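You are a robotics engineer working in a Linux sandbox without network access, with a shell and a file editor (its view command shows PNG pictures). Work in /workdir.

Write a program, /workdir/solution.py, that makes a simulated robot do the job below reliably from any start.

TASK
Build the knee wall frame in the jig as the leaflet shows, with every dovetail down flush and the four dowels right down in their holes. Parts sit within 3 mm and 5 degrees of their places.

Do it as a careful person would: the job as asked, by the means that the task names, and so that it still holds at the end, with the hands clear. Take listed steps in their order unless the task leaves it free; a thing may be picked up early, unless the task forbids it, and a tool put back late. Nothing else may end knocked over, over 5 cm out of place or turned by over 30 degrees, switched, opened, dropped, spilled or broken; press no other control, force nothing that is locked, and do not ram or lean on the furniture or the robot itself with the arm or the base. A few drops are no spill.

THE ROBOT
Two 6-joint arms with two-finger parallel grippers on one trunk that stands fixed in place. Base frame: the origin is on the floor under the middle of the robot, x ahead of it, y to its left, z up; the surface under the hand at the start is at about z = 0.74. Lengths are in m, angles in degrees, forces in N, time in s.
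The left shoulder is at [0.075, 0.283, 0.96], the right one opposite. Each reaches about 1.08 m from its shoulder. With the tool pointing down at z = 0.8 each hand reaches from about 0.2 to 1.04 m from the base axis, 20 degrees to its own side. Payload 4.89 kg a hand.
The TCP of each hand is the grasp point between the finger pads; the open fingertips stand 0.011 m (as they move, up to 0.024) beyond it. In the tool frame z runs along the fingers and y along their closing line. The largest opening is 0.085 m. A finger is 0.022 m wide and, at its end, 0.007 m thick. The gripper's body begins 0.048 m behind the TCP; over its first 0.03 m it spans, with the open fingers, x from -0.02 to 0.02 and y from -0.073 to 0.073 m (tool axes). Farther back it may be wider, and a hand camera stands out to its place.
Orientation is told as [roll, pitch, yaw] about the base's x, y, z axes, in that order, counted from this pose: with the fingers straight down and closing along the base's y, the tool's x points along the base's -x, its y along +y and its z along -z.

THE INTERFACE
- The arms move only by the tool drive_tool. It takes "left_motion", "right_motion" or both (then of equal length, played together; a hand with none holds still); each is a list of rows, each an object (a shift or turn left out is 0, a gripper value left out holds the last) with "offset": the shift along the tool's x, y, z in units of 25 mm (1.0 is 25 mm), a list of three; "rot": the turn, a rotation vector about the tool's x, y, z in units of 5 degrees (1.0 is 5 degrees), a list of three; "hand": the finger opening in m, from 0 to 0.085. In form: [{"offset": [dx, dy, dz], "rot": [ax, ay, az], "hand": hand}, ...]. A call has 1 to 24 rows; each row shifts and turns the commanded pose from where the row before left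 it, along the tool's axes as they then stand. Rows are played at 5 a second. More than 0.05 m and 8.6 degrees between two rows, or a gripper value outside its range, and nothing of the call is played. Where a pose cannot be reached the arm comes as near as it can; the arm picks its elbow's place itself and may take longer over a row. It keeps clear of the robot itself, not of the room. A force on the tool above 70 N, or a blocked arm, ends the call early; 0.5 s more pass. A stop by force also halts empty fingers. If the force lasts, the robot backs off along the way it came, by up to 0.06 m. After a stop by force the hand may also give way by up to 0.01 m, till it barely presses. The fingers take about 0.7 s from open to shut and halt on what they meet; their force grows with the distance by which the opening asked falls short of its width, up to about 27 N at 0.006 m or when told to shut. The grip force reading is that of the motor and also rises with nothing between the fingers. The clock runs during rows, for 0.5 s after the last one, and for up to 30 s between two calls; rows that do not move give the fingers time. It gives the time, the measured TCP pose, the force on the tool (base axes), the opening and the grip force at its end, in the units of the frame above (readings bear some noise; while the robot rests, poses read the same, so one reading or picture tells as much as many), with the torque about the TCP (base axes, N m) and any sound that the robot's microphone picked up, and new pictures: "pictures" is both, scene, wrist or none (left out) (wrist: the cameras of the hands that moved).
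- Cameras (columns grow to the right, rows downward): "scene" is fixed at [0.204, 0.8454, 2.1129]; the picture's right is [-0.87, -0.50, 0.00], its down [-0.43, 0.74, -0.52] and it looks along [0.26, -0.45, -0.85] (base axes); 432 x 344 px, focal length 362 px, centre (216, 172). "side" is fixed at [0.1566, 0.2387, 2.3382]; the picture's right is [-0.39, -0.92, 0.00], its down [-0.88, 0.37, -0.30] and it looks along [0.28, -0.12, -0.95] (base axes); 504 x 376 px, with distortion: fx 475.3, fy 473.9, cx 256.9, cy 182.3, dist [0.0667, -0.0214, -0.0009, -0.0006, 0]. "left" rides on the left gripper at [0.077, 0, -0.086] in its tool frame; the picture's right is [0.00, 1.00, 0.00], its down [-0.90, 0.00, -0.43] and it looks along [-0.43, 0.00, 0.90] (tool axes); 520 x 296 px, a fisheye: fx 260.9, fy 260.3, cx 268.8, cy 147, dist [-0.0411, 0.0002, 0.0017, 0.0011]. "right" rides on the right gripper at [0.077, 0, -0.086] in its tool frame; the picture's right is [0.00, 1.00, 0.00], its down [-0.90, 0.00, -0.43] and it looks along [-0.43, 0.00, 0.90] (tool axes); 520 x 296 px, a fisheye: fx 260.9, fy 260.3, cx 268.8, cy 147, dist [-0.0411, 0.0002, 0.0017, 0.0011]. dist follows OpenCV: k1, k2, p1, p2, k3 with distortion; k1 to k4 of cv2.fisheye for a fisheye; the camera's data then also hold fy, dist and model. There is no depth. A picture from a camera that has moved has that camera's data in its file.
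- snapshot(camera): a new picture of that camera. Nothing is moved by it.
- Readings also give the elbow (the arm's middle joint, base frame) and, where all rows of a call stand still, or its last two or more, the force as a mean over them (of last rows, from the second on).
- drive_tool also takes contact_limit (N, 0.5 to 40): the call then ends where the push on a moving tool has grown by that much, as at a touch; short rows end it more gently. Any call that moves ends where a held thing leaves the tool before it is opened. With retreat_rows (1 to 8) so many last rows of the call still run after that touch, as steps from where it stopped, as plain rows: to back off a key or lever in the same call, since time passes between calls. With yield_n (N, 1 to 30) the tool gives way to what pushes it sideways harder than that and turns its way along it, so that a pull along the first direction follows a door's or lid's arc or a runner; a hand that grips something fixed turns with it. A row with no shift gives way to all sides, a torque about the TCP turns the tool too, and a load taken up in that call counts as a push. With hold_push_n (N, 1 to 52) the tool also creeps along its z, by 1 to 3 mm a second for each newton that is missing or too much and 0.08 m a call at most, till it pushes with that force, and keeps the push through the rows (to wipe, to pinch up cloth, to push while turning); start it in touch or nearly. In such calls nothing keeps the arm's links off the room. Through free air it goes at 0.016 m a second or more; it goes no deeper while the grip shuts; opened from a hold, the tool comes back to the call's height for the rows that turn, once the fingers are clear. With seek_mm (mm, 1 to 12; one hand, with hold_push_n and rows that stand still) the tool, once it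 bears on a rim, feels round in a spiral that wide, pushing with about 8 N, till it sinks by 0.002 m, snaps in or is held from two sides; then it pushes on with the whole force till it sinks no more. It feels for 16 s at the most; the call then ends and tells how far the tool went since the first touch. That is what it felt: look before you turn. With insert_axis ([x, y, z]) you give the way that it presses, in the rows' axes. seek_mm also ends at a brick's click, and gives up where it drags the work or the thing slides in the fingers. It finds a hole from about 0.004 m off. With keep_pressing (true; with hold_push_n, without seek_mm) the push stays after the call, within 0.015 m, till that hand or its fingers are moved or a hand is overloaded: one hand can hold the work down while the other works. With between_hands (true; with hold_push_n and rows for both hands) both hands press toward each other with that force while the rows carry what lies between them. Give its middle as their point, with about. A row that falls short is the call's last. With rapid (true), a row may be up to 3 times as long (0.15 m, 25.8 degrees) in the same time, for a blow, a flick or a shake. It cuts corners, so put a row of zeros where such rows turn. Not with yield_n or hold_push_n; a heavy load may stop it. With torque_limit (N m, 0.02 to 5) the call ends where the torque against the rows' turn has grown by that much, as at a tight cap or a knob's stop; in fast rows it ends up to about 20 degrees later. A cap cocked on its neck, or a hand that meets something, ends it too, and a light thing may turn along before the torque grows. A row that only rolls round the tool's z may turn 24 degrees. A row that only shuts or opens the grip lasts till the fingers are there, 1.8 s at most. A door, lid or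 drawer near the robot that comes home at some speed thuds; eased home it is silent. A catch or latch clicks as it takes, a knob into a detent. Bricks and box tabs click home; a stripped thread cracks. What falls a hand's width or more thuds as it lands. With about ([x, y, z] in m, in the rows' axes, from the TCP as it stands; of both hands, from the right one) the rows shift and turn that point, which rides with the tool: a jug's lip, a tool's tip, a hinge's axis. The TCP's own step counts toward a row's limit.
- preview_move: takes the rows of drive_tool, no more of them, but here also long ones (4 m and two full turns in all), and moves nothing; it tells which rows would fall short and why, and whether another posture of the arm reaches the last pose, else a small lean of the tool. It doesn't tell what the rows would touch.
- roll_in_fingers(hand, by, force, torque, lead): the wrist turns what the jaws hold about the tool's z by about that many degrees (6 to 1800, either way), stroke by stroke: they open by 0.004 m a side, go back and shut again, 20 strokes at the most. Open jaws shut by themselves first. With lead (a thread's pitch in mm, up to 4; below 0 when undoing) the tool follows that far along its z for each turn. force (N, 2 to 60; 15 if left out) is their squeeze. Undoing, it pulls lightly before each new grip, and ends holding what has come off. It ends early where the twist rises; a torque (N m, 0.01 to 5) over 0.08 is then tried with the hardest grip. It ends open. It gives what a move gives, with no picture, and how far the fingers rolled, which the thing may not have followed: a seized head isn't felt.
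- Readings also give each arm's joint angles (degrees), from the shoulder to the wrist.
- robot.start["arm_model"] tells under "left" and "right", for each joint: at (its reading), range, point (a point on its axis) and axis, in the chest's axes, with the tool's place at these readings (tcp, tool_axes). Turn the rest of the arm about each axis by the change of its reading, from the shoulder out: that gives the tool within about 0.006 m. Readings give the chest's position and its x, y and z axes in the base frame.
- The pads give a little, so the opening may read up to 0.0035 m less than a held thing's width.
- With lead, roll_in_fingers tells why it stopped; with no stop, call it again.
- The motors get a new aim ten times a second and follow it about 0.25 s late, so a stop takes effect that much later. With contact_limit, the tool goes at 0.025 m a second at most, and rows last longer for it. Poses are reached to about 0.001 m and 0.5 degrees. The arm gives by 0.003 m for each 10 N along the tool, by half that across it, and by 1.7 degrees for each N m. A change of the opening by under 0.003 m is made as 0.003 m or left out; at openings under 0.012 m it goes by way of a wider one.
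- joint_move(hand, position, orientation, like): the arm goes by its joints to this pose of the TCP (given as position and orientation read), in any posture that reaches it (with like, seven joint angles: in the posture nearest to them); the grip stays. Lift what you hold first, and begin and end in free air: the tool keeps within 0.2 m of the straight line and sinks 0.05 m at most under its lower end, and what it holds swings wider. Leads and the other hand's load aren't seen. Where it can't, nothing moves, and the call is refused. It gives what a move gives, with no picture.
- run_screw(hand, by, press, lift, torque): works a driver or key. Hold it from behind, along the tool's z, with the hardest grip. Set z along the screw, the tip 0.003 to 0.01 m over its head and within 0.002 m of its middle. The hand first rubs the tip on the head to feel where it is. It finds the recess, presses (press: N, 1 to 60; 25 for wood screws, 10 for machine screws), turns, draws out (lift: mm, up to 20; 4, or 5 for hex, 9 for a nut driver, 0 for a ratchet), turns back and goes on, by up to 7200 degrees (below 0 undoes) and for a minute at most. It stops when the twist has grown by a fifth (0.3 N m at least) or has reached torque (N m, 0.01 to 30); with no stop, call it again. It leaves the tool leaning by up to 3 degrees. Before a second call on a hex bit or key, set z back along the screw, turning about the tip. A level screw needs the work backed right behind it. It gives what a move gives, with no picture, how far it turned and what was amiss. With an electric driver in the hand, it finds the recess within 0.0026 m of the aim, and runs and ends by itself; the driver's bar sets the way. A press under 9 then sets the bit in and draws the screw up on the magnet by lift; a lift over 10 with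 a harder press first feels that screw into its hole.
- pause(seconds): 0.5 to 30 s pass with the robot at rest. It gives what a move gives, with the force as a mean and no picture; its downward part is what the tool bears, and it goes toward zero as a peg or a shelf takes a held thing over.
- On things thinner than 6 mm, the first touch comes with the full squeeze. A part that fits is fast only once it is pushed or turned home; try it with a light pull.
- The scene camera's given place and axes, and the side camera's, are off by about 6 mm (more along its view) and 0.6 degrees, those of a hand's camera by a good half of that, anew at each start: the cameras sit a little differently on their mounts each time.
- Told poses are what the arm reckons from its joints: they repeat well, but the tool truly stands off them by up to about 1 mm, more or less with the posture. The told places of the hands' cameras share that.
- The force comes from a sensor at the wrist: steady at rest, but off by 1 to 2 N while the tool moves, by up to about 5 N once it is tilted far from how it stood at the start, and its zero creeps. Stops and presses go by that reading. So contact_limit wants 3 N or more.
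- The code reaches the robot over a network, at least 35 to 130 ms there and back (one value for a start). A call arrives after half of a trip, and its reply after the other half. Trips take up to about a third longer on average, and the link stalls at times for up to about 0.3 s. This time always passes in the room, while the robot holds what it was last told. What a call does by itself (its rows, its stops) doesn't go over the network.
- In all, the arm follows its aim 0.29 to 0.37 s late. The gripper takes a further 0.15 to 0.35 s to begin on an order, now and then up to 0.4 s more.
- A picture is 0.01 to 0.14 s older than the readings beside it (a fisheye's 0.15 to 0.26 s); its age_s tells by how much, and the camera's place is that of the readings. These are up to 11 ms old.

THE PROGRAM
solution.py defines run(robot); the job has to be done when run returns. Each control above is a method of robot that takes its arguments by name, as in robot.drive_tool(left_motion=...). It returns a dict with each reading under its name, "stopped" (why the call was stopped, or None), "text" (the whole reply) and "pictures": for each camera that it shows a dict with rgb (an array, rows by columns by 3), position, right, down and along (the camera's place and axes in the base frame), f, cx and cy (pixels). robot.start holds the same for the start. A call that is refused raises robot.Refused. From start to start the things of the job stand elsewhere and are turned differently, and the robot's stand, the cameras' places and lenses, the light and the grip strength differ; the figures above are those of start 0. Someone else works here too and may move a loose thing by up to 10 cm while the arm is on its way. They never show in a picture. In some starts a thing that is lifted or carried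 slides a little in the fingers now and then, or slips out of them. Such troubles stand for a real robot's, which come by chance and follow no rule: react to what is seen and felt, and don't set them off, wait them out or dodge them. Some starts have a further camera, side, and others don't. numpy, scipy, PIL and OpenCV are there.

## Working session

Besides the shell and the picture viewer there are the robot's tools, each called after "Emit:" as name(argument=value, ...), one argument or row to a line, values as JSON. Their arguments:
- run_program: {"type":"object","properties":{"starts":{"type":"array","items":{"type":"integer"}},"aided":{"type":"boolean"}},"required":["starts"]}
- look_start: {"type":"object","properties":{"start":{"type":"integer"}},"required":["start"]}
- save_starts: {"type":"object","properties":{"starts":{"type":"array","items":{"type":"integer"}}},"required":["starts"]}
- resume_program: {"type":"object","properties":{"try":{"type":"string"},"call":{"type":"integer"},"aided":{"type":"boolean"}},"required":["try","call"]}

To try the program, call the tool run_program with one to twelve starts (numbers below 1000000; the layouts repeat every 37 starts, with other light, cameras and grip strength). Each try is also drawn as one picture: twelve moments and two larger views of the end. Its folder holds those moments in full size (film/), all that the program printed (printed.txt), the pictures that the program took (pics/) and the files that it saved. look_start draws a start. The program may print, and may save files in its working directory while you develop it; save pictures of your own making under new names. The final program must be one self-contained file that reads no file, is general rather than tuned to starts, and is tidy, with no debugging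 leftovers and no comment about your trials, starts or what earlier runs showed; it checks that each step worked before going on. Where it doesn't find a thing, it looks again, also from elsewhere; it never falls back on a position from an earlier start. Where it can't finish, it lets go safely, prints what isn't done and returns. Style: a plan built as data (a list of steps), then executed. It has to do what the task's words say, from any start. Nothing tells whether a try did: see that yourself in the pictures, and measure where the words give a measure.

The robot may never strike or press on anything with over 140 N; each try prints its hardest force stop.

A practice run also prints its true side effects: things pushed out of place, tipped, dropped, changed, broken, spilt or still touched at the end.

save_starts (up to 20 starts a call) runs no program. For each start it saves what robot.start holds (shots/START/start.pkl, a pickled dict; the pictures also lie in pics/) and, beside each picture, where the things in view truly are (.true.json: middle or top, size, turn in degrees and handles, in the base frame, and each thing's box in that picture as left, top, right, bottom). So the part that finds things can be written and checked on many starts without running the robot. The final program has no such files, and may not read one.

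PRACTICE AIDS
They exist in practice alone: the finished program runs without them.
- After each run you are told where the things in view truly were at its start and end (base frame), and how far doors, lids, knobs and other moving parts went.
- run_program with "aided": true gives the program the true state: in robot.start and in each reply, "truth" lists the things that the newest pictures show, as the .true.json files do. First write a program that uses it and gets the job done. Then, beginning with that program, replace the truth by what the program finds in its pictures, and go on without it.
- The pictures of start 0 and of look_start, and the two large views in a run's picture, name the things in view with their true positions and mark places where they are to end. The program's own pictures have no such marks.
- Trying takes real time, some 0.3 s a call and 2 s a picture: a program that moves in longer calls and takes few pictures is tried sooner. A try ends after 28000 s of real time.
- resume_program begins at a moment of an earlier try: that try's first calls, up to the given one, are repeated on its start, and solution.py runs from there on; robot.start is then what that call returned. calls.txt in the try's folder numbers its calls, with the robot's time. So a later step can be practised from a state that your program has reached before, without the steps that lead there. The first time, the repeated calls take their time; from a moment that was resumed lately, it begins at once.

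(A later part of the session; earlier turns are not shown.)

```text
right go [ 0.5021 -0.54    1.117 ] -> [0.5018, -0.5392, 1.1182] [0.0, 15.1, -0.1] F [-0.2, -1.1, -0.2] T [0.16, -0.01, -0.05] gap 0.0852 0.0 t 12.9 None
right go [ 0.4629 -0.3     1.1129] -> [0.4636, -0.2993, 1.1134] [0.2, 20.1, -0.1] F [-0.7, -1.0, 0.5] T [0.12, -0.12, -0.06] gap 0.0852 0.1 t 15.7 None
right go [ 0.62   -0.0979  0.997 ] -> [0.6201, -0.098, 0.9968] [0.0, 15.0, 89.9] F [-0.4, -0.7, 1.0] T [0.1, -0.08, 0.03] gap 0.0852 0.0 t 19.4 None
right go [ 0.6929 -0.35    1.0429] -> [0.6932, -0.35, 1.0438] [-0.1, 20.2, 0.2] F [-0.7, -0.3, 0.5] T [0.04, -0.08, -0.04] gap 0.0852 0.0 t 23.1 None
right go [ 0.62   -0.4021  1.047 ] -> [0.6197, -0.4021, 1.046] [0.3, 15.0, -90.1] F [1.1, 0.2, 0.3] T [0.0, 0.15, 0.04] gap 0.0852 0.1 t 26.8 None
right go [ 0.35 -0.62  1.1 ] -> [0.3499, -0.6195, 1.1013] [0.0, 0.0, -0.1] F [0.3, -0.7, 0.3] T [0.11, 0.05, 0.01] gap 0.0852 0.0 t 30.1 None
left go [0.5929 0.15   1.1329] -> [0.5934, 0.1497, 1.1322] [-0.1, 19.9, -0.2] F [-0.1, 0.8, -0.5] T [-0.09, 0.05, 0.01] gap 0.0852 0.0 t 34.2 None
left go [0.797 0.36  1.114] -> [0.7962, 0.3605, 1.1147] [0.1, 0.2, 0.1] F [0.3, 0.1, -0.4] T [-0.01, 0.04, 0.01] gap 0.0852 0.1 t 37.1 None
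left go [0.7892 0.6    1.1076] -> [0.7888, 0.5997, 1.107] [0.0, 5.0, 0.0] F [0.2, 0.2, -0.1] T [-0.01, 0.04, 0.0] gap 0.0852 0.0 t 39.6 None
left go [0.5021 0.64   1.117 ] -> [0.5018, 0.6394, 1.1161] [-0.1, 14.8, 0.0] F [0.2, 0.5, -0.5] T [-0.04, 0.07, 0.0] gap 0.0852 0.1 t 42.5 None
left go [0.4629 0.4    1.1129] -> [0.4633, 0.4003, 1.1127] [0.2, 20.3, 0.2] F [0.5, 0.5, -1.0] T [-0.07, 0.14, 0.01] gap 0.0852 0.0 t 45.3 None
left go [0.62   0.1979 0.997 ] -> [0.6198, 0.1974, 0.9989] [0.4, 14.9, -90.0] F [0.5, 0.2, -0.6] T [0.0, 0.07, 0.02] gap 0.0852 0.0 t 49.0 None
left go [0.6929 0.45   1.0429] -> [0.6933, 0.4503, 1.0426] [-0.1, 20.3, 0.0] F [-0.2, 0.7, -1.2] T [-0.08, 0.07, 0.02] gap 0.0852 0.1 t 52.7 None
left go [0.62   0.5021 1.047 ] -> [0.6195, 0.5015, 1.0461] [0.1, 15.1, 90.1] F [0.3, -0.4, 0.4] T [0.11, 0.05, -0.04] gap 0.0852 0.0 t 56.4 None
left go [0.35 0.62 1.1 ] -> [0.35, 0.6195, 1.0995] [0.3, -0.1, 0.0] F [0.7, 0.3, 0.3] T [-0.03, 0.12, -0.02] gap 0.0852 0.0 t 59.7 None

start 29: the program ran to its end; ended at 61 s after 19 calls; force stops 0; side effects: none; picture: runs/006_start29/film.png
truly, at the start (base frame, m): wall plate middle [0.606, 0.412, 0.772], turned 3.0 degrees; wall plate middle [0.886, -0.204, 0.772], turned 9.0 degrees; end stud middle [0.65, 0.57, 0.772], turned -175.0 degrees; end stud middle [0.563, -0.303, 0.772], turned -3.0 degrees; jamb stud middle [0.569, 0.48, 0.772], turned 0.0 degrees; jamb stud middle [0.58, -0.37, 0.772], turned 0.0 degrees; hatch rail middle [0.53, 0.667, 0.772], turned 1.0 degrees; hatch rail middle [0.82, -0.374, 0.772], turned 91.0 degrees; dovetailed nogging middle [0.718, 0.699, 0.771], turned -94.0 degrees; dovetailed nogging middle [0.989, -0.363, 0.771], turned 70.0 degrees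; jack stud middle [0.805, 0.489, 0.771], turned 0.0 degrees; jack stud middle [0.507, -0.47, 0.771], turned -170.0 degrees; locating dowel middle [0.895, 0.037, 0.777], turned -90.0 degrees; locating dowel middle [0.895, -0.008, 0.777], turned -90.0 degrees; locating dowel middle [0.895, -0.053, 0.777], turned -90.0 degrees; locating dowel middle [0.895, -0.098, 0.777], turned -90.0 degrees
truly, at the end (base frame, m): wall plate middle [0.606, 0.412, 0.772], turned 3.0 degrees; wall plate middle [0.886, -0.204, 0.772], turned 9.0 degrees; end stud middle [0.65, 0.57, 0.772], turned -175.0 degrees; end stud middle [0.563, -0.303, 0.772], turned -3.0 degrees; jamb stud middle [0.569, 0.48, 0.772], turned 0.0 degrees; jamb stud middle [0.58, -0.37, 0.772], turned 0.0 degrees; hatch rail middle [0.53, 0.667, 0.772], turned 1.0 degrees; hatch rail middle [0.82, -0.374, 0.772], turned 91.0 degrees; dovetailed nogging middle [0.718, 0.699, 0.771], turned -94.0 degrees; dovetailed nogging middle [0.989, -0.363, 0.771], turned 70.0 degrees; jack stud middle [0.805, 0.489, 0.771], turned 0.0 degrees; jack stud middle [0.507, -0.47, 0.771], turned -170.0 degrees; locating dowel middle [0.895, 0.037, 0.777], turned -90.0 degrees; locating dowel middle [0.895, -0.008, 0.777], turned -90.0 degrees; locating dowel middle [0.895, -0.053, 0.777], turned -90.0 degrees; locating dowel middle [0.895, -0.098, 0.777], turned -90.0 degrees

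right go [ 0.797 -0.26   1.114] -> [0.7968, -0.2599, 1.113] [0.1, 0.2, 0.1] F [0.0, -0.1, -0.3] T [-0.03, -0.01, -0.02] gap 0.0851 0.1 t 7.9 None
right go [ 0.7892 -0.5     1.1076] -> [0.7885, -0.4998, 1.1076] [0.0, 5.2, 0.0] F [0.4, 0.3, -0.1] T [-0.07, 0.05, -0.02] gap 0.0851 0.0 t 10.6 None
right go [ 0.5021 -0.54    1.117 ] -> [0.5025, -0.5392, 1.116] [-0.1, 14.8, -0.1] F [0.5, 0.3, -0.9] T [-0.1, 0.06, -0.02] gap 0.0851 0.1 t 13.6 None
right go [ 0.4629 -0.3     1.1129] -> [0.4628, -0.3004, 1.1143] [0.4, 20.1, 0.2] F [0.2, -0.2, -0.6] T [-0.05, 0.0, -0.04] gap 0.0851 0.0 t 16.4 None
right go [ 0.62   -0.0979  0.997 ] -> [0.6206, -0.0986, 0.9959] [0.1, 15.1, 89.8] F [-0.2, -0.3, -0.5] T [-0.02, -0.04, 0.02] gap 0.0851 0.0 t 20.1 None
right go [ 0.6929 -0.35    1.0429] -> [0.6932, -0.35, 1.0437] [0.0, 19.9, -0.1] F [0.7, 0.0, -0.1] T [-0.07, 0.06, -0.03] gap 0.0851 0.0 t 23.9 None
right go [ 0.62   -0.4021  1.047 ] -> [0.6198, -0.4028, 1.0468] [-0.2, 15.0, -89.8] F [-0.2, 0.8, 0.0] T [-0.1, -0.04, -0.03] gap 0.0851 0.1 t 27.6 None
right go [ 0.35 -0.62  1.1 ] -> [0.3496, -0.6186, 1.0992] [-0.1, -0.3, -0.2] F [0.0, 0.2, -0.3] T [-0.04, -0.02, -0.02] gap 0.0851 0.0 t 31.0 None
left go [0.5929 0.15   1.1329] -> [0.5936, 0.1505, 1.1329] [0.1, 19.8, 0.0] F [-0.2, -0.7, -0.1] T [0.11, -0.01, -0.01] gap 0.0851 0.1 t 35.1 None
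left go [0.797 0.36  1.114] -> [0.7963, 0.361, 1.1132] [-0.1, 0.2, -0.1] F [-0.4, 0.1, -0.1] T [-0.02, -0.06, -0.01] gap 0.0851 0.1 t 38.1 None
left go [0.7892 0.6    1.1076] -> [0.7887, 0.5995, 1.1078] [0.0, 4.8, 0.1] F [-0.1, -0.1, -0.1] T [0.01, 0.01, 0.0] gap 0.0851 0.1 t 40.7 None
left go [0.5021 0.64   1.117 ] -> [0.5019, 0.6393, 1.1174] [0.0, 15.2, 0.1] F [0.4, -0.2, -0.6] T [0.03, 0.06, 0.01] gap 0.0851 0.1 t 43.6 None
left go [0.4629 0.4    1.1129] -> [0.4627, 0.4001, 1.1128] [-0.1, 19.9, 0.3] F [0.3, -0.1, 0.5] T [0.03, 0.02, 0.01] gap 0.0851 0.0 t 46.4 None
left go [0.62   0.1979 0.997 ] -> [0.6199, 0.1974, 0.9964] [-0.2, 15.1, -90.1] F [-1.1, 0.4, -0.2] T [-0.03, -0.18, -0.07] gap 0.0851 0.1 t 50.2 None
left go [0.6929 0.45   1.0429] -> [0.6932, 0.4499, 1.0432] [0.1, 20.0, -0.1] F [0.7, -0.7, 0.2] T [0.1, 0.08, -0.02] gap 0.0851 0.1 t 53.9 None
left go [0.62   0.5021 1.047 ] -> [0.62, 0.5016, 1.0467] [-0.1, 15.2, 90.0] F [-0.1, -0.1, -0.8] T [-0.03, 0.02, 0.02] gap 0.0851 0.0 t 57.7 None
left go [0.35 0.62 1.1 ] -> [0.3502, 0.6207, 1.1001] [0.0, 0.0, 0.0] F [-0.3, 0.5, -0.5] T [-0.04, -0.05, -0.02] gap 0.0851 0.0 t 61.0 None

start 33: the program ran to its end; ended at 62 s after 19 calls; force stops 0; side effects: none; picture: runs/006_start33/film.png
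truly, at the start (base frame, m): wall plate middle [0.564, 0.266, 0.772], turned -178.0 degrees; wall plate middle [0.612, -0.36, 0.772], turned -3.0 degrees; end stud middle [0.457, 0.354, 0.772], turned -179.0 degrees; end stud middle [0.453, -0.46, 0.772], turned -3.0 degrees; jamb stud middle [0.43, 0.565, 0.772], turned -5.0 degrees; jamb stud middle [0.492, -0.536, 0.772], turned 0.0 degrees; hatch rail middle [0.42, 0.436, 0.772], turned -5.0 degrees; hatch rail middle [0.629, -0.613, 0.772], turned 170.0 degrees; dovetailed nogging middle [0.609, 0.429, 0.771], turned -172.0 degrees; dovetailed nogging middle [0.853, -0.462, 0.771], turned -32.0 degrees; jack stud middle [0.731, 0.37, 0.771], turned 45.0 degrees; jack stud middle [0.39, -0.634, 0.771], turned 162.0 degrees; locating dowel middle [0.795, -0.113, 0.777], turned -90.0 degrees; locating dowel middle [0.795, -0.158, 0.777], turned -90.0 degrees; locating dowel middle [0.795, -0.203, 0.777], turned -90.0 degrees; locating dowel middle [0.795, -0.248, 0.777], turned -90.0 degrees
truly, at the end (base frame, m): wall plate middle [0.564, 0.266, 0.772], turned -178.0 degrees; wall plate middle [0.612, -0.36, 0.772], turned -3.0 degrees; end stud middle [0.457, 0.354, 0.772], turned -179.0 degrees; end stud middle [0.453, -0.46, 0.772], turned -3.0 degrees; jamb stud middle [0.43, 0.565, 0.772], turned -5.0 degrees; jamb stud middle [0.492, -0.536, 0.772], turned 0.0 degrees; hatch rail middle [0.42, 0.436, 0.772], turned -5.0 degrees; hatch rail middle [0.629, -0.613, 0.772], turned 170.0 degrees; dovetailed nogging middle [0.609, 0.429, 0.771], turned -172.0 degrees; dovetailed nogging middle [0.853, -0.462, 0.771], turned -32.0 degrees; jack stud middle [0.731, 0.37, 0.771], turned 45.0 degrees;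 jack stud middle [0.39, -0.634, 0.771], turned 162.0 degrees; locating dowel middle [0.795, -0.113, 0.777], turned -90.0 degrees; locating dowel middle [0.795, -0.158, 0.777], turned -90.0 degrees; locating dowel middle [0.795, -0.203, 0.777], turned -90.0 degrees; locating dowel middle [0.795, -0.248, 0.777], turned -90.0 degrees
one
right go [ 0.797 -0.26   1.114] -> [0.7972, -0.2605, 1.1126] [0.1, 0.0, 0.0] F [-0.1, 0.3, -0.1] T [-0.02, -0.01, -0.01] gap 0.0852 0.1 t 9.9 None
right go [ 0.7892 -0.5     1.1076] -> [0.789, -0.4996, 1.107] [-0.1, 4.9, 0.2] F [1.1, -0.1, -0.4] T [0.03, 0.17, -0.01] gap 0.0852 0.0 t 12.3 None
right go [ 0.5021 -0.54    1.117 ] -> [0.502, -0.5384, 1.1182] [0.0, 15.2, -0.2] F [1.5, -0.7, -0.1] T [0.08, 0.2, -0.04] gap 0.0852 0.0 t 15.2 None
right go [ 0.4629 -0.3     1.1129] -> [0.4631, -0.3004, 1.1131] [0.3, 20.0, 0.2] F [2.2, -0.3, -0.3] T [0.03, 0.3, -0.02] gap 0.0852 0.0 t 17.9 None
right go [ 0.62   -0.0979  0.997 ] -> [0.6202, -0.0991, 0.9971] [0.0, 15.0, 89.9] F [1.7, 0.3, 1.0] T [-0.01, 0.23, -0.06] gap 0.0852 0.0 t 21.6 None
right go [ 0.6929 -0.35    1.0429] -> [0.6931, -0.349, 1.0436] [-0.1, 20.1, -0.1] F [1.6, -0.1, -0.3] T [0.0, 0.22, -0.02] gap 0.0852 0.1 t 25.3 None
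right go [ 0.62   -0.4021  1.047 ] -> [0.6198, -0.4026, 1.0467] [0.3, 15.1, -89.9] F [-0.2, -0.3, -0.9] T [0.08, -0.02, -0.04] gap 0.0852 0.0 t 29.0 None
right go [ 0.35 -0.62  1.1 ] -> [0.35, -0.6191, 1.1015] [-0.3, -0.1, 0.1] F [0.5, -0.1, 0.3] T [0.02, 0.09, -0.01] gap 0.0852 0.0 t 32.3 None
left go [0.5929 0.15   1.1329] -> [0.5927, 0.1492, 1.1318] [0.0, 20.1, 0.0] F [-0.7, 0.2, -0.9] T [-0.03, -0.08, 0.01] gap 0.0852 0.2 t 36.4 None
left go [0.797 0.36  1.114] -> [0.7972, 0.3594, 1.1147] [0.2, 0.0, 0.0] F [-0.6, 0.4, 0.0] T [-0.05, -0.11, -0.02] gap 0.0852 0.1 t 39.3 None
left go [0.7892 0.6    1.1076] -> [0.7889, 0.6007, 1.1077] [0.0, 4.9, -0.1] F [-0.7, -0.1, -0.6] T [0.02, -0.11, -0.02] gap 0.0852 0.0 t 42.0 None
left go [0.5021 0.64   1.117 ] -> [0.5024, 0.639, 1.1171] [0.0, 15.2, -0.1] F [-1.1, -0.1, -0.2] T [0.03, -0.18, -0.03] gap 0.0852 0.2 t 44.8 None
left go [0.4629 0.4    1.1129] -> [0.4636, 0.4008, 1.1134] [0.1, 19.9, 0.2] F [-1.1, 0.1, -0.9] T [0.0, -0.12, -0.01] gap 0.0852 0.0 t 47.5 None
left go [0.62   0.1979 0.997 ] -> [0.6195, 0.197, 0.9975] [0.3, 14.9, -89.9] F [-0.6, -0.1, 0.4] T [-0.01, -0.09, -0.05] gap 0.0852 0.0 t 51.2 None
left go [0.6929 0.45   1.0429] -> [0.6937, 0.4503, 1.0426] [0.1, 20.0, 0.2] F [-0.9, -0.2, -0.5] T [0.03, -0.13, -0.04] gap 0.0852 0.0 t 54.9 None
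left go [0.62   0.5021 1.047 ] -> [0.6203, 0.5023, 1.0461] [0.1, 15.2, 89.8] F [-0.1, 0.1, -0.4] T [0.01, -0.05, -0.02] gap 0.0852 0.1 t 58.6 None
left go [0.35 0.62 1.1 ] -> [0.3497, 0.619, 1.1007] [0.2, 0.1, 0.0] F [0.0, 0.2, -0.3] T [-0.01, -0.03, -0.01] gap 0.0852 0.1 t 61.9 None

start 34: the program ran to its end; ended at 61 s after 19 calls; force stops 0; side effects: none; picture: runs/006_start34/film.png
truly, at the start (base frame, m): wall plate middle [0.558, 0.262, 0.772], turned 177.0 degrees; wall plate middle [0.588, -0.353, 0.772], turned -3.0 degrees; end stud middle [0.501, 0.404, 0.772], turned 3.0 degrees; end stud middle [0.509, -0.45, 0.772], turned 1.0 degrees; jamb stud middle [0.492, 0.336, 0.772], turned 0.0 degrees; jamb stud middle [0.53, -0.52, 0.772], turned 0.0 degrees; hatch rail middle [0.424, 0.563, 0.772], turned 168.0 degrees; hatch rail middle [0.672, -0.634, 0.772], turned 148.0 degrees; dovetailed nogging middle [0.659, 0.528, 0.771], turned 82.0 degrees; dovetailed nogging middle [0.915, -0.362, 0.771], turned 8.0 degrees; jack stud middle [0.714, 0.404, 0.771], turned 91.0 degrees; jack stud middle [0.474, -0.622, 0.771], turned 125.0 degrees; locating dowel middle [0.845, -0.113, 0.777], turned -90.0 degrees; locating dowel middle [0.845, -0.158, 0.777], turned -90.0 degrees; locating dowel middle [0.845, -0.203, 0.777], turned -90.0 degrees; locating dowel middle [0.845, -0.248, 0.777], turned -90.0 degrees
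truly, at the end (base frame, m): wall plate middle [0.558, 0.262, 0.772], turned 177.0 degrees; wall plate middle [0.588, -0.353, 0.772], turned -3.0 degrees; end stud middle [0.501, 0.404, 0.772], turned 3.0 degrees; end stud middle [0.509, -0.45, 0.772], turned 1.0 degrees; jamb stud middle [0.492, 0.336, 0.772], turned 0.0 degrees; jamb stud middle [0.53, -0.52, 0.772], turned 0.0 degrees; hatch rail middle [0.424, 0.563, 0.772], turned 168.0 degrees; hatch rail middle [0.672, -0.634, 0.772], turned 148.0 degrees; dovetailed nogging middle [0.659, 0.528, 0.771], turned 82.0 degrees; dovetailed nogging middle [0.915, -0.362, 0.771], turned 8.0 degrees; jack stud middle [0.714, 0.404, 0.771], turned 91.0 degrees; jack stud middle [0.474, -0.622, 0.771], turned 125.0 degrees; locating dowel middle [0.845, -0.113, 0.777], turned -90.0 degrees; locating dowel middle [0.845, -0.158, 0.777], turned -90.0 degrees; locating dowel middle [0.845, -0.203, 0.777], turned -90.0 degrees; locating dowel middle [0.845, -0.248, 0.777], turned -90.0 degrees
3] gap 0.0851 0.1 t 6.6 None
right go [ 0.797 -0.26   1.114] -> [0.7969, -0.2609, 1.1136] [0.0, 0.0, 0.1] F [-0.5, -0.2, 0.3] T [0.02, -0.05, -0.03] gap 0.0851 0.1 t 9.4 None
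right go [ 0.7892 -0.5     1.1076] -> [0.7885, -0.4988, 1.1074] [0.2, 5.0, 0.0] F [0.1, 0.3, 0.0] T [-0.04, 0.01, -0.01] gap 0.0851 0.0 t 11.9 None
right go [ 0.5021 -0.54    1.117 ] -> [0.5019, -0.5402, 1.1173] [0.1, 15.1, 0.0] F [0.9, 0.7, 0.4] T [-0.12, 0.09, 0.03] gap 0.0851 0.1 t 14.8 None
right go [ 0.4629 -0.3     1.1129] -> [0.4632, -0.3, 1.112] [-0.3, 19.9, -0.3] F [0.6, 0.2, 0.3] T [-0.03, 0.08, 0.01] gap 0.0851 0.0 t 17.4 None
right go [ 0.62   -0.0979  0.997 ] -> [0.6201, -0.097, 0.9981] [-0.1, 15.0, 90.1] F [1.0, -0.3, 0.1] T [0.04, 0.12, -0.07] gap 0.0851 0.1 t 21.1 None
right go [ 0.6929 -0.35    1.0429] -> [0.6926, -0.35, 1.0419] [0.1, 19.9, -0.1] F [0.5, 0.8, 0.2] T [-0.13, 0.06, 0.04] gap 0.0851 0.0 t 24.8 None
right go [ 0.62   -0.4021  1.047 ] -> [0.6203, -0.4022, 1.047] [-0.1, 15.1, -89.9] F [-1.2, -0.2, -0.3] T [0.04, -0.14, -0.05] gap 0.0851 0.1 t 28.5 None
right go [ 0.35 -0.62  1.1 ] -> [0.3498, -0.6199, 1.101] [0.0, 0.1, -0.2] F [0.1, 0.3, 0.0] T [-0.03, 0.03, -0.01] gap 0.0851 0.0 t 31.8 None
left go [0.5929 0.15   1.1329] -> [0.5931, 0.1495, 1.1332] [-0.2, 20.0, 0.0] F [-0.4, 0.2, 0.9] T [-0.02, -0.07, -0.01] gap 0.0851 0.0 t 35.8 None
left go [0.797 0.36  1.114] -> [0.7967, 0.3599, 1.1146] [0.0, 0.1, 0.0] F [0.3, 0.1, 0.5] T [0.0, 0.04, -0.01] gap 0.0851 0.1 t 38.7 None
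left go [0.7892 0.6    1.1076] -> [0.7892, 0.6003, 1.1083] [0.2, 4.9, -0.1] F [0.1, 0.1, 0.9] T [-0.02, 0.02, -0.02] gap 0.0851 0.1 t 41.4 None
left go [0.5021 0.64   1.117 ] -> [0.5021, 0.6391, 1.1165] [-0.3, 15.0, -0.2] F [0.0, -0.1, 0.4] T [0.03, -0.03, -0.02] gap 0.0851 0.1 t 44.2 None
left go [0.4629 0.4    1.1129] -> [0.4637, 0.3995, 1.112] [0.1, 19.9, 0.2] F [0.2, -0.1, 0.7] T [0.0, 0.02, -0.01] gap 0.0851 0.1 t 46.9 None
left go [0.62   0.1979 0.997 ] -> [0.6206, 0.199, 0.9974] [0.2, 15.2, -89.8] F [0.3, 0.2, 0.5] T [-0.03, 0.03, -0.02] gap 0.0851 0.1 t 50.6 None
left go [0.6929 0.45   1.0429] -> [0.6938, 0.4499, 1.0419] [-0.3, 20.4, 0.0] F [0.1, -0.6, 0.6] T [0.08, 0.0, -0.04] gap 0.0851 0.1 t 54.2 None
left go [0.62   0.5021 1.047 ] -> [0.6193, 0.5023, 1.0469] [-0.1, 14.9, 89.7] F [0.1, -0.4, 0.4] T [0.06, 0.02, -0.04] gap 0.0851 0.0 t 57.9 None
left go [0.35 0.62 1.1 ] -> [0.3502, 0.6189, 1.0991] [0.0, 0.1, 0.0] F [0.2, 0.2, 0.5] T [-0.03, 0.01, -0.02] gap 0.0851 0.1 t 61.2 None

start 36: the program ran to its end; ended at 60 s after 19 calls; force stops 0; side effects: none; picture: runs/006_start36/film.png
truly, at the start (base frame, m): wall plate middle [0.56, 0.452, 0.772], turned 177.0 degrees; wall plate middle [0.643, -0.176, 0.772], turned 0.0 degrees; end stud middle [0.52, 0.614, 0.772], turned 1.0 degrees; end stud middle [0.548, -0.248, 0.772], turned -2.0 degrees; jamb stud middle [0.498, 0.541, 0.772], turned -5.0 degrees; jamb stud middle [0.51, -0.308, 0.772], turned 0.0 degrees; hatch rail middle [0.461, 0.724, 0.772], turned -31.0 degrees; hatch rail middle [0.672, -0.438, 0.772], turned 27.0 degrees; dovetailed nogging middle [0.697, 0.762, 0.771], turned -147.0 degrees; dovetailed nogging middle [0.959, -0.039, 0.771], turned 153.0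 degrees; jack stud middle [0.761, 0.648, 0.771], turned 139.0 degrees; jack stud middle [0.474, -0.42, 0.771], turned 142.0 degrees; locating dowel middle [0.845, 0.087, 0.777], turned -90.0 degrees; locating dowel middle [0.845, 0.042, 0.777], turned -90.0 degrees; locating dowel middle [0.845, -0.003, 0.777], turned -90.0 degrees; locating dowel middle [0.845, -0.048, 0.777], turned -90.0 degrees
truly, at the end (base frame, m): wall plate middle [0.56, 0.452, 0.772], turned 177.0 degrees; wall plate middle [0.643, -0.176, 0.772], turned 0.0 degrees; end stud middle [0.52, 0.614, 0.772], turned 1.0 degrees; end stud middle [0.548, -0.248, 0.772], turned -2.0 degrees; jamb stud middle [0.498, 0.541, 0.772], turned -5.0 degrees; jamb stud middle [0.51, -0.308, 0.772], turned 0.0 degrees; hatch rail middle [0.461, 0.724, 0.772], turned -31.0 degrees; hatch rail middle [0.672, -0.438, 0.772], turned 27.0 degrees; dovetailed nogging middle [0.697, 0.762, 0.771], turned -147.0 degrees; dovetailed nogging middle [0.959, -0.039, 0.771], turned 153.0 degrees; jack stud middle [0.761, 0.648, 0.771], turned 139.0 degrees; jack stud middle [0.474, -0.42, 0.771], turned 142.0 degrees; locating dowel middle [0.845, 0.087, 0.777], turned -90.0 degrees; locating dowel middle [0.845, 0.042, 0.777], turned -90.0 degrees; locating dowel middle [0.845, -0.003, 0.777], turned -90.0 degrees; locating dowel middle [0.845, -0.048, 0.777], turned -90.0 degrees
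 gap 0.0852 0.1 t 4.8 None
right go [ 0.797 -0.26   1.114] -> [0.7959, -0.2603, 1.1128] [0.1, 0.1, 0.1] F [-0.6, -0.3, -0.4] T [0.04, -0.08, -0.01] gap 0.0852 0.0 t 7.7 None
right go [ 0.7892 -0.5     1.1076] -> [0.7884, -0.4993, 1.1073] [0.2, 5.0, -0.1] F [-0.6, 0.8, 0.7] T [-0.1, -0.1, -0.02] gap 0.0852 0.0 t 10.2 None
right go [ 0.5021 -0.54    1.117 ] -> [0.5028, -0.5397, 1.1171] [-0.3, 14.9, -0.1] F [1.3, 0.6, 1.7] T [-0.05, 0.11, 0.03] gap 0.0852 0.1 t 13.1 None
right go [ 0.4629 -0.3     1.1129] -> [0.4629, -0.3001, 1.1132] [0.0, 20.3, 0.1] F [0.3, 0.4, 1.4] T [-0.06, -0.06, 0.03] gap 0.0852 0.0 t 15.8 None
right go [ 0.62   -0.0979  0.997 ] -> [0.6204, -0.0982, 0.9981] [-0.4, 15.1, 89.5] F [0.7, 0.4, -0.5] T [-0.05, 0.08, -0.03] gap 0.0852 0.0 t 19.6 None
right go [ 0.6929 -0.35    1.0429] -> [0.6947, -0.3501, 1.0417] [0.4, 20.4, 0.5] F [0.6, 0.1, 1.3] T [-0.01, 0.0, 0.04] gap 0.0852 0.0 t 23.3 None
right go [ 0.62   -0.4021  1.047 ] -> [0.62, -0.4017, 1.047] [0.4, 15.0, -89.9] F [0.2, -0.1, 0.5] T [0.01, 0.02, -0.02] gap 0.0852 0.0 t 27.0 None
right go [ 0.35 -0.62  1.1 ] -> [0.3501, -0.6201, 1.1008] [0.0, 0.3, 0.1] F [0.0, 0.5, 0.5] T [-0.05, 0.0, -0.03] gap 0.0852 0.1 t 30.3 None
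left go [0.5929 0.15   1.1329] -> [0.5937, 0.1513, 1.1325] [0.0, 19.8, 0.4] F [-0.4, 0.8, -0.4] T [-0.13, -0.05, 0.01] gap 0.0852 0.0 t 34.4 None
left go [0.797 0.36  1.114] -> [0.7982, 0.3592, 1.1141] [0.0, 0.4, -0.5] F [0.0, 0.4, -0.1] T [-0.08, 0.0, 0.0] gap 0.0852 0.0 t 37.3 None
left go [0.7892 0.6    1.1076] -> [0.788, 0.6, 1.1074] [0.0, 4.7, 0.3] F [0.1, 0.1, -0.5] T [-0.03, -0.02, 0.0] gap 0.0852 0.1 t 40.0 None
left go [0.5021 0.64   1.117 ] -> [0.5017, 0.6401, 1.1178] [0.0, 15.2, 0.0] F [-0.1, -0.1, -0.8] T [-0.01, -0.01, -0.02] gap 0.0852 0.0 t 42.9 None
left go [0.4629 0.4    1.1129] -> [0.4629, 0.4004, 1.1129] [0.1, 19.8, -0.1] F [-0.3, 0.6, -0.8] T [-0.08, -0.02, 0.04] gap 0.0852 0.1 t 45.6 None
left go [0.62   0.1979 0.997 ] -> [0.6206, 0.1978, 0.9969] [-0.4, 14.7, -89.9] F [0.2, 0.9, -0.1] T [-0.1, 0.05, 0.05] gap 0.0852 0.1 t 49.4 None
left go [0.6929 0.45   1.0429] -> [0.6933, 0.4494, 1.0439] [0.5, 19.9, 0.0] F [0.0, 0.1, -0.7] T [0.0, 0.03, -0.02] gap 0.0852 0.2 t 53.0 None
left go [0.62   0.5021 1.047 ] -> [0.62, 0.5026, 1.0463] [0.1, 15.5, 89.8] F [-0.2, -0.1, -0.5] T [-0.08, -0.04, -0.04] gap 0.0852 0.0 t 56.8 None
left go [0.35 0.62 1.1 ] -> [0.3494, 0.6182, 1.1005] [0.5, 0.0, 0.2] F [0.2, 0.1, -0.8] T [-0.03, 0.0, 0.0] gap 0.0852 0.0 t 60.1 None
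```

```bash
cd /workdir; ls runs runs/006*; df -h /workdir | tail -1
```

```text
runs:
003_start6
004_start0
005_start0
006_start10
006_start14
006_start16
006_start17
006_start24
006_start29
006_start3
006_start33
006_start34
006_start36
006_start4
006_start6

runs/006_start10:
calls.txt
film
film.png
pics
printed.txt
solution.py
survey.pkl

runs/006_start14:
calls.txt
film
film.png
pics
printed.txt
solution.py
survey.pkl

runs/006_start16:
calls.txt
film
film.png
pics
printed.txt
solution.py
survey.pkl

runs/006_start17:
calls.txt
film
film.png
pics
printed.txt
solution.py
survey.pkl

runs/006_start24:
calls.txt
film
film.png
pics
printed.txt
solution.py
survey.pkl

runs/006_start29:
calls.txt
film
film.png
pics
printed.txt
solution.py
survey.pkl

runs/006_start3:
calls.txt
film
film.png
pics
printed.txt
solution.py
survey.pkl

runs/006_start33:
calls.txt
film
film.png
pics
printed.txt
solution.py
survey.pkl

runs/006_start34:
calls.txt
film
film.png
pics
printed.txt
solution.py
survey.pkl

runs/006_start36:
calls.txt
film
film.png
pics
printed.txt
solution.py
survey.pkl

runs/006_start4:
calls.txt
film
film.png
pics
printed.txt
solution.py
survey.pkl

runs/006_start6:
calls.txt
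film
film.png
pics
printed.txt
solution.py
survey.pkl
/dev/vda        252G  1.8G   80G   3% /
```

```bash
cd /workdir && ls -la . tmp runs && cat tmp/cam.py && cat tmp/geo.py
```

```text
.:
total 32
drwxr-xr-x  7 agent agent 4096 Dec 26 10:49 .
drwxr-xr-x 22 root  root  4096 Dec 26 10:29 ..
drwxr-xr-x  2 agent agent 4096 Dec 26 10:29 pics
drwxr-xr-x 17 agent agent 4096 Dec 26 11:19 runs
drwxr-xr-x 39 agent agent 4096 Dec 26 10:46 shots
-rw-r--r--  1 agent agent 2568 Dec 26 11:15 solution.py
drwxr-xr-x  3 agent agent 4096 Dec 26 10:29 start0
drwxr-xr-x  2 agent agent 4096 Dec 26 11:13 tmp

runs:
total 68
drwxr-xr-x 17 agent agent 4096 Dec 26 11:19 .
drwxr-xr-x  7 agent agent 4096 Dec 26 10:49 ..
drwxr-xr-x  3 agent agent 4096 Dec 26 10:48 003_start6
drwxr-xr-x  4 agent agent 4096 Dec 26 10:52 004_start0
drwxr-xr-x  4 agent agent 4096 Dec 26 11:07 005_start0
drwxr-xr-x  4 agent agent 4096 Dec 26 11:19 006_start10
drwxr-xr-x  4 agent agent 4096 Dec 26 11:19 006_start14
drwxr-xr-x  4 agent agent 4096 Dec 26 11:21 006_start16
drwxr-xr-x  4 agent agent 4096 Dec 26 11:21 006_start17
drwxr-xr-x  4 agent agent 4096 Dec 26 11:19 006_start24
drwxr-xr-x  4 agent agent 4096 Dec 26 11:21 006_start29
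drwxr-xr-x  4 agent agent 4096 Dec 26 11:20 006_start3
drwxr-xr-x  4 agent agent 4096 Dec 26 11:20 006_start33
drwxr-xr-x  4 agent agent 4096 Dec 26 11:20 006_start34
drwxr-xr-x  4 agent agent 4096 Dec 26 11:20 006_start36
drwxr-xr-x  4 agent agent 4096 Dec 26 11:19 006_start4
drwxr-xr-x  4 agent agent 4096 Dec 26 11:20 006_start6

tmp:
total 35496
drwxr-xr-x 2 agent agent     4096 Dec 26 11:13 .
drwxr-xr-x 7 agent agent     4096 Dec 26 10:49 ..
-rw-r--r-- 1 agent agent 20323450 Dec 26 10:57 C.pkl
-rw-r--r-- 1 agent agent  3006633 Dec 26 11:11 a.png
-rw-r--r-- 1 agent agent  1500354 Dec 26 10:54 b.png
-rw-r--r-- 1 agent agent     1798 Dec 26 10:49 base.py
-rw-r--r-- 1 agent agent     1855 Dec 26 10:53 cam.py
-rw-r--r-- 1 agent agent     5435 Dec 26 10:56 geo.py
-rw-r--r-- 1 agent agent   684943 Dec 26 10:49 lay.png
-rw-r--r-- 1 agent agent     1421 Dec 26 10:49 lay.py
-rw-r--r-- 1 agent agent  3032931 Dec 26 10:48 m_scene.png
-rw-r--r-- 1 agent agent  3057580 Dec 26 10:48 m_side.png
-rw-r--r-- 1 agent agent      671 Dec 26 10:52 mont.py
-rw-r--r-- 1 agent agent     2784 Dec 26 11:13 reach.py
-rw-r--r-- 1 agent agent   903165 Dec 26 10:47 s0_left.png
-rw-r--r-- 1 agent agent  1029900 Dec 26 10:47 s0_right.png
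-rw-r--r-- 1 agent agent  1388325 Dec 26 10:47 s0_scene.png
-rw-r--r-- 1 agent agent  1359969 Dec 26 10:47 s0_side.png
import numpy as np, json, cv2
from PIL import Image
def load(path):
    d=json.load(open(path[:-4]+'.json')); d['rgb']=np.array(Image.open(path).convert('RGB')); return d
def proj(c,P):
    R=np.array([c['right'],c['down'],c['along']]); X=(np.asarray(P)-c['position'])@R.T
    f=c['f'];fy=c.get('fy',f)
    if c.get('model')=='fisheye':
        r=np.hypot(X[...,0],X[...,1])+1e-12; th=np.arctan2(r,X[...,2]); k=c['dist']; t2=th*th
        s=th*(1+t2*(k[0]+t2*(k[1]+t2*(k[2]+t2*k[3]))))/r
        return np.stack([c['cx']+f*X[...,0]*s,c['cy']+fy*X[...,1]*s],-1)
    x=X[...,0]/X[...,2];y=X[...,1]/X[...,2]
    if 'dist' in c:
        k1,k2,p1,p2,k3=c['dist'];r2=x*x+y*y;q=1+r2*(k1+r2*(k2+r2*k3))
        x,y=x*q+2*p1*x*y+p2*(r2+2*x*x),y*q+p1*(r2+2*y*y)+2*p2*x*y
    return np.stack([c['cx']+f*x,c['cy']+fy*y],-1)
def ray(c,uv):
    uv=np.asarray(uv,float); x=(uv[...,0]-c['cx'])/c['f'];y=(uv[...,1]-c['cy'])/c.get('fy',c['f'])
    r=np.hypot(x,y)+1e-12;th=r.copy();k=c['dist']
    for _ in range(10):
        t2=th*th; th=r/(1+t2*(k[0]+t2*(k[1]+t2*(k[2]+t2*k[3]))))
    d=np.stack([x/r*np.sin(th),y/r*np.sin(th),np.cos(th)],-1)
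    return d@np.array([c['right'],c['down'],c['along']])
def rect(c,o,u,v,nu,nv,res):
    a,b=np.meshgrid((np.arange(nu)-nu/2)*res,(np.arange(nv)-nv/2)*res)
    P=np.array(o)+a[...,None]*np.array(u)+b[...,None]*np.array(v)
    q=(proj(c,P)-0.5).astype(np.float32)
    return cv2.remap(c['rgb'],q[...,0],q[...,1],cv2.INTER_CUBIC)
def grid(im,res,step=0.01):
    im=im.copy();nv,nu=im.shape[:2]
    for k in range(-60,61):
        x=int(round(nu/2+k*step/res));y=int(round(nv/2+k*step/res))
        if 0<=x<nu: im[::4,x]=(0,255,255); cv2.putText(im,str(int(round(k*step*1000))),(x+2,12),0,0.4,(255,0,0))
        if 0<=y<nv: im[y,::4]=(0,255,255); cv2.putText(im,str(int(round(k*step*1000))),(2,y-2),0,0.4,(255,0,0))
    return im
import sys; sys.path.insert(0,'/workdir/tmp')
from cam import *
from scipy.spatial.transform import Rotation as Rot
from scipy.optimize import least_squares
from scipy.ndimage import map_coordinates
G0=dict(W=38,tn=16,tw=24,tl=14.5,sn=17.7,sw=25.5,sd=15,Lp=480,Ls=323,Lr=163,Ln=81,Lj=54,e=221,j=101,r=88,hx=164.5,hy=8,hr=6.5,
        px=181,gap=38.6,sW=20,oL=60,oy=160,iL=36,iy=159,eL=32,ey=240.3,sz=30,H=63)
def outline(g,L,tails,up,dn):
    w=g['W']/2; P=[]
    def side(xs):
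        Q=[(L/2,w)]
        for x in sorted(xs,reverse=True): Q+=[(x+g['sn']/2,w),(x+g['sw']/2,w-g['sd']),(x-g['sw']/2,w-g['sd']),(x-g['sn']/2,w)]
        Q+=[(-L/2,w)]
        if tails: Q+=[(-L/2,g['tn']/2),(-L/2-g['tl'],g['tw']/2),(-L/2-g['tl'],-g['tw']/2),(-L/2,-g['tn']/2)]
        return np.array(Q)
    return np.vstack([side(up),-side(dn)])
def loops(g,k):
    if k=='jig':
        out=[]
        for a in(1,-1):
            for b in(1,-1):
                o=g['gap']/2+g['sW']/2
                for cx,cy,sx,sy in[(g['px']+o,g['oy'],g['sW'],g['oL']),(g['px']-o,g['iy'],g['sW'],g['iL']),(g['px'],g['ey']+g['sW']/2,g['eL'],g['sW'])]:
                    out.append(np.array([(a*cx+i*sx/2,b*cy+j*sy/2,g['sz']) for i,j in[(1,1),(-1,1),(-1,-1),(1,-1)]])/1000)
        return out
    a={'plate':(g['Lp'],0,[0,g['e'],-g['e'],g['j'],-g['j']],[]),'end':(g['Ls'],1,[0],[]),'jamb':(g['Ls'],1,[0],[g['r'],-g['r']]),'rail':(g['Lr'],1,[0],[]),'nog':(g['Ln'],1,[],[]),'jack':(g['Lj'],1,[],[])}[k]
    P=outline(g,*a); out=[np.c_[P,np.full(len(P),g['H'])]/1000]
    if k=='plate':
        t=-np.arange(12)*np.pi/6
        for s in(1,-1): out.append(np.c_[s*g['hx']+g['hr']*np.cos(t),-g['hy']+g['hr']*np.sin(t),0*t+g['H']]/1000)
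    return out
def segs(g,k):
    L=loops(g,k); return np.vstack(L),np.vstack([np.roll(l,-1,0) for l in L])
def samples(k):
    A,B=segs(G0,k); I=[];T=[]
    for i,(a,b) in enumerate(zip(A,B)):
        l=np.linalg.norm(b-a); n=max(1,int((l-0.003)/0.003))
        t=(np.arange(n)+.5)/n; m=min(0.0015/l,0.4); I+=[i]*n;T+=list(m+t*(1-2*m))
    return np.array(I),np.array(T)
def corr(c,x):
    R=np.array([c['right'],c['down'],c['along']]).T
    d=dict(c); d['position']=c['position']+R@x[3:6]/1000; R=R@Rot.from_rotvec(np.radians(x[:3])).as_matrix()
    d['right'],d['down'],d['along']=R.T; return d
def world(P,b):
    return P@Rot.from_euler('z',b[2],degrees=True).as_matrix().T+[b[0]/1000,b[1]/1000,0.74]
def measure(c,P,Tn,rng,jig):
    q=proj(c,P); t=proj(c,P+Tn*1e-4)-q; t/=np.linalg.norm(t,axis=1)[:,None]
    n=np.c_[t[:,1],-t[:,0]]
    out=np.cross(Tn,[0,0,1.]); s=np.sign(((proj(c,P+out*1e-4)-q)*n).sum(1)); n*=s[:,None]
    o=np.arange(-rng-1,rng+1.01,0.25)
    S=q[:,None]+o[None,:,None]*n[:,None]-0.5
    F=c['F']; pr=sum(map_coordinates(F,[S[...,1]+k*t[:,None,1],S[...,0]+k*t[:,None,0]],order=3,prefilter=False) for k in(-1,0,1))/3
    g=pr[:,:-6]-pr[:,6:]; o=o[3:-3]
    i=np.clip(g.argmax(1),1,len(o)-2); r=np.arange(len(q)); a,b,d=g[r,i-1],g[r,i],g[r,i+1]
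    off=o[i]+0.25*np.clip(0.5*(a-d)/(a-2*b+d-1e-9),-1,1)
    ok=(b>12)&(i>1)&(i<len(o)-2)&(q[:,0]>20)&(q[:,0]<500)&(q[:,1]>4)&(q[:,1]<290)&~((q[:,1]>180)&(np.abs(q[:,0]-269)>78))
    ok&=np.hypot(q[:,0]-269,q[:,1]-147)<235
    if jig: ok&=((c['position']-P)*out).sum(1)<0.02*np.linalg.norm(c['position']-P,axis=1)
    return q+off[:,None]*n,n,ok
if __name__=='__main__':
    from scipy.ndimage import spline_filter
    P='/workdir/runs/004_start0/pics/'
    V=[load(P+f'{i:03d}_right.png') for i in(15,17,18,20,21,23,24,27,28,31,32,33)]
    for c in V: c['position']=np.array(c['position']); c['F']=spline_filter(c['rgb'][...,0].astype(float))
    bodies=[('jig',[570,50,0]),('plate',[556,-240,0]),('end',[551,-316,3]),('jamb',[527,-411,1]),('rail',[609,-555,-49]),('nog',[889,-348,1]),('jack',[375,-528,50]),('plate',[565,362,180])]
    keys=list(G0); nb=len(bodies); S={k:samples(k) for k,_ in bodies}
    x=np.r_[np.zeros(7),np.ravel([b for _,b in bodies]),[G0[k] for k in keys],np.zeros(6*len(V))].astype(float); x0=x.copy()
    def unpack(x):
        g=dict(zip(keys,x[7+3*nb:7+3*nb+len(keys)])); sl=x[7+3*nb+len(keys):].reshape(-1,6)
        C=[corr(c,x[:6]+s) for c,s in zip(V,sl)]; W=[]
        for i,(k,_) in enumerate(bodies):
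            A,B=segs(g,k); I,T=S[k]; b=x[7+3*i:10+3*i]; A=world(A,b)[I];B=world(B,b)[I]
            W.append((A+(B-A)*T[:,None],(B-A)/np.linalg.norm(B-A,axis=1)[:,None]))
        return g,C,W
    for it,rng in enumerate([7,5,3,2,2,1.5]):
        g,C,W=unpack(x); M=[]
        for vi,c in enumerate(C):
            for bi,(Pw,Tn) in enumerate(W):
                m,n,ok=measure(c,Pw,Tn,rng,bi==0)
                if ok.sum()>5: M.append((vi,bi,ok,m[ok],n[ok]))
        sg=np.r_[[1,1,1,5,5,5,0.01 if it<3 else 1],np.full(3*nb,5),[0.01 if it<2 or k in('H',) else 2 for k in keys],np.tile([.04,.04,.04,.3,.3,.3],len(V))]
        def f(x,raw=False):
            g,C,W=unpack(x); r=np.concatenate([((proj(C[vi],W[bi][0][ok])-m)*n).sum(1)+x[6] for vi,bi,ok,m,n in M])
            if raw: return r
            s=rng/6; return np.r_[np.sign(r)*s*np.sqrt(np.log1p((r/s)**2))/0.3,(x-x0)/sg]
        x=least_squares(f,x,x_scale=sg,max_nfev=8).x; r=f(x,True)
        print(len(r),np.median(np.abs(r)),x[:7].round(3))
    g,C,W=unpack(x); print({k:round(v,2) for k,v in g.items()}); print(x[7:7+3*nb].reshape(-1,3).round(2)); print(x[7+3*nb+len(keys):].reshape(-1,6).round(2))
    import pickle; pickle.dump(C,open('/workdir/tmp/C.pkl','wb'))
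```

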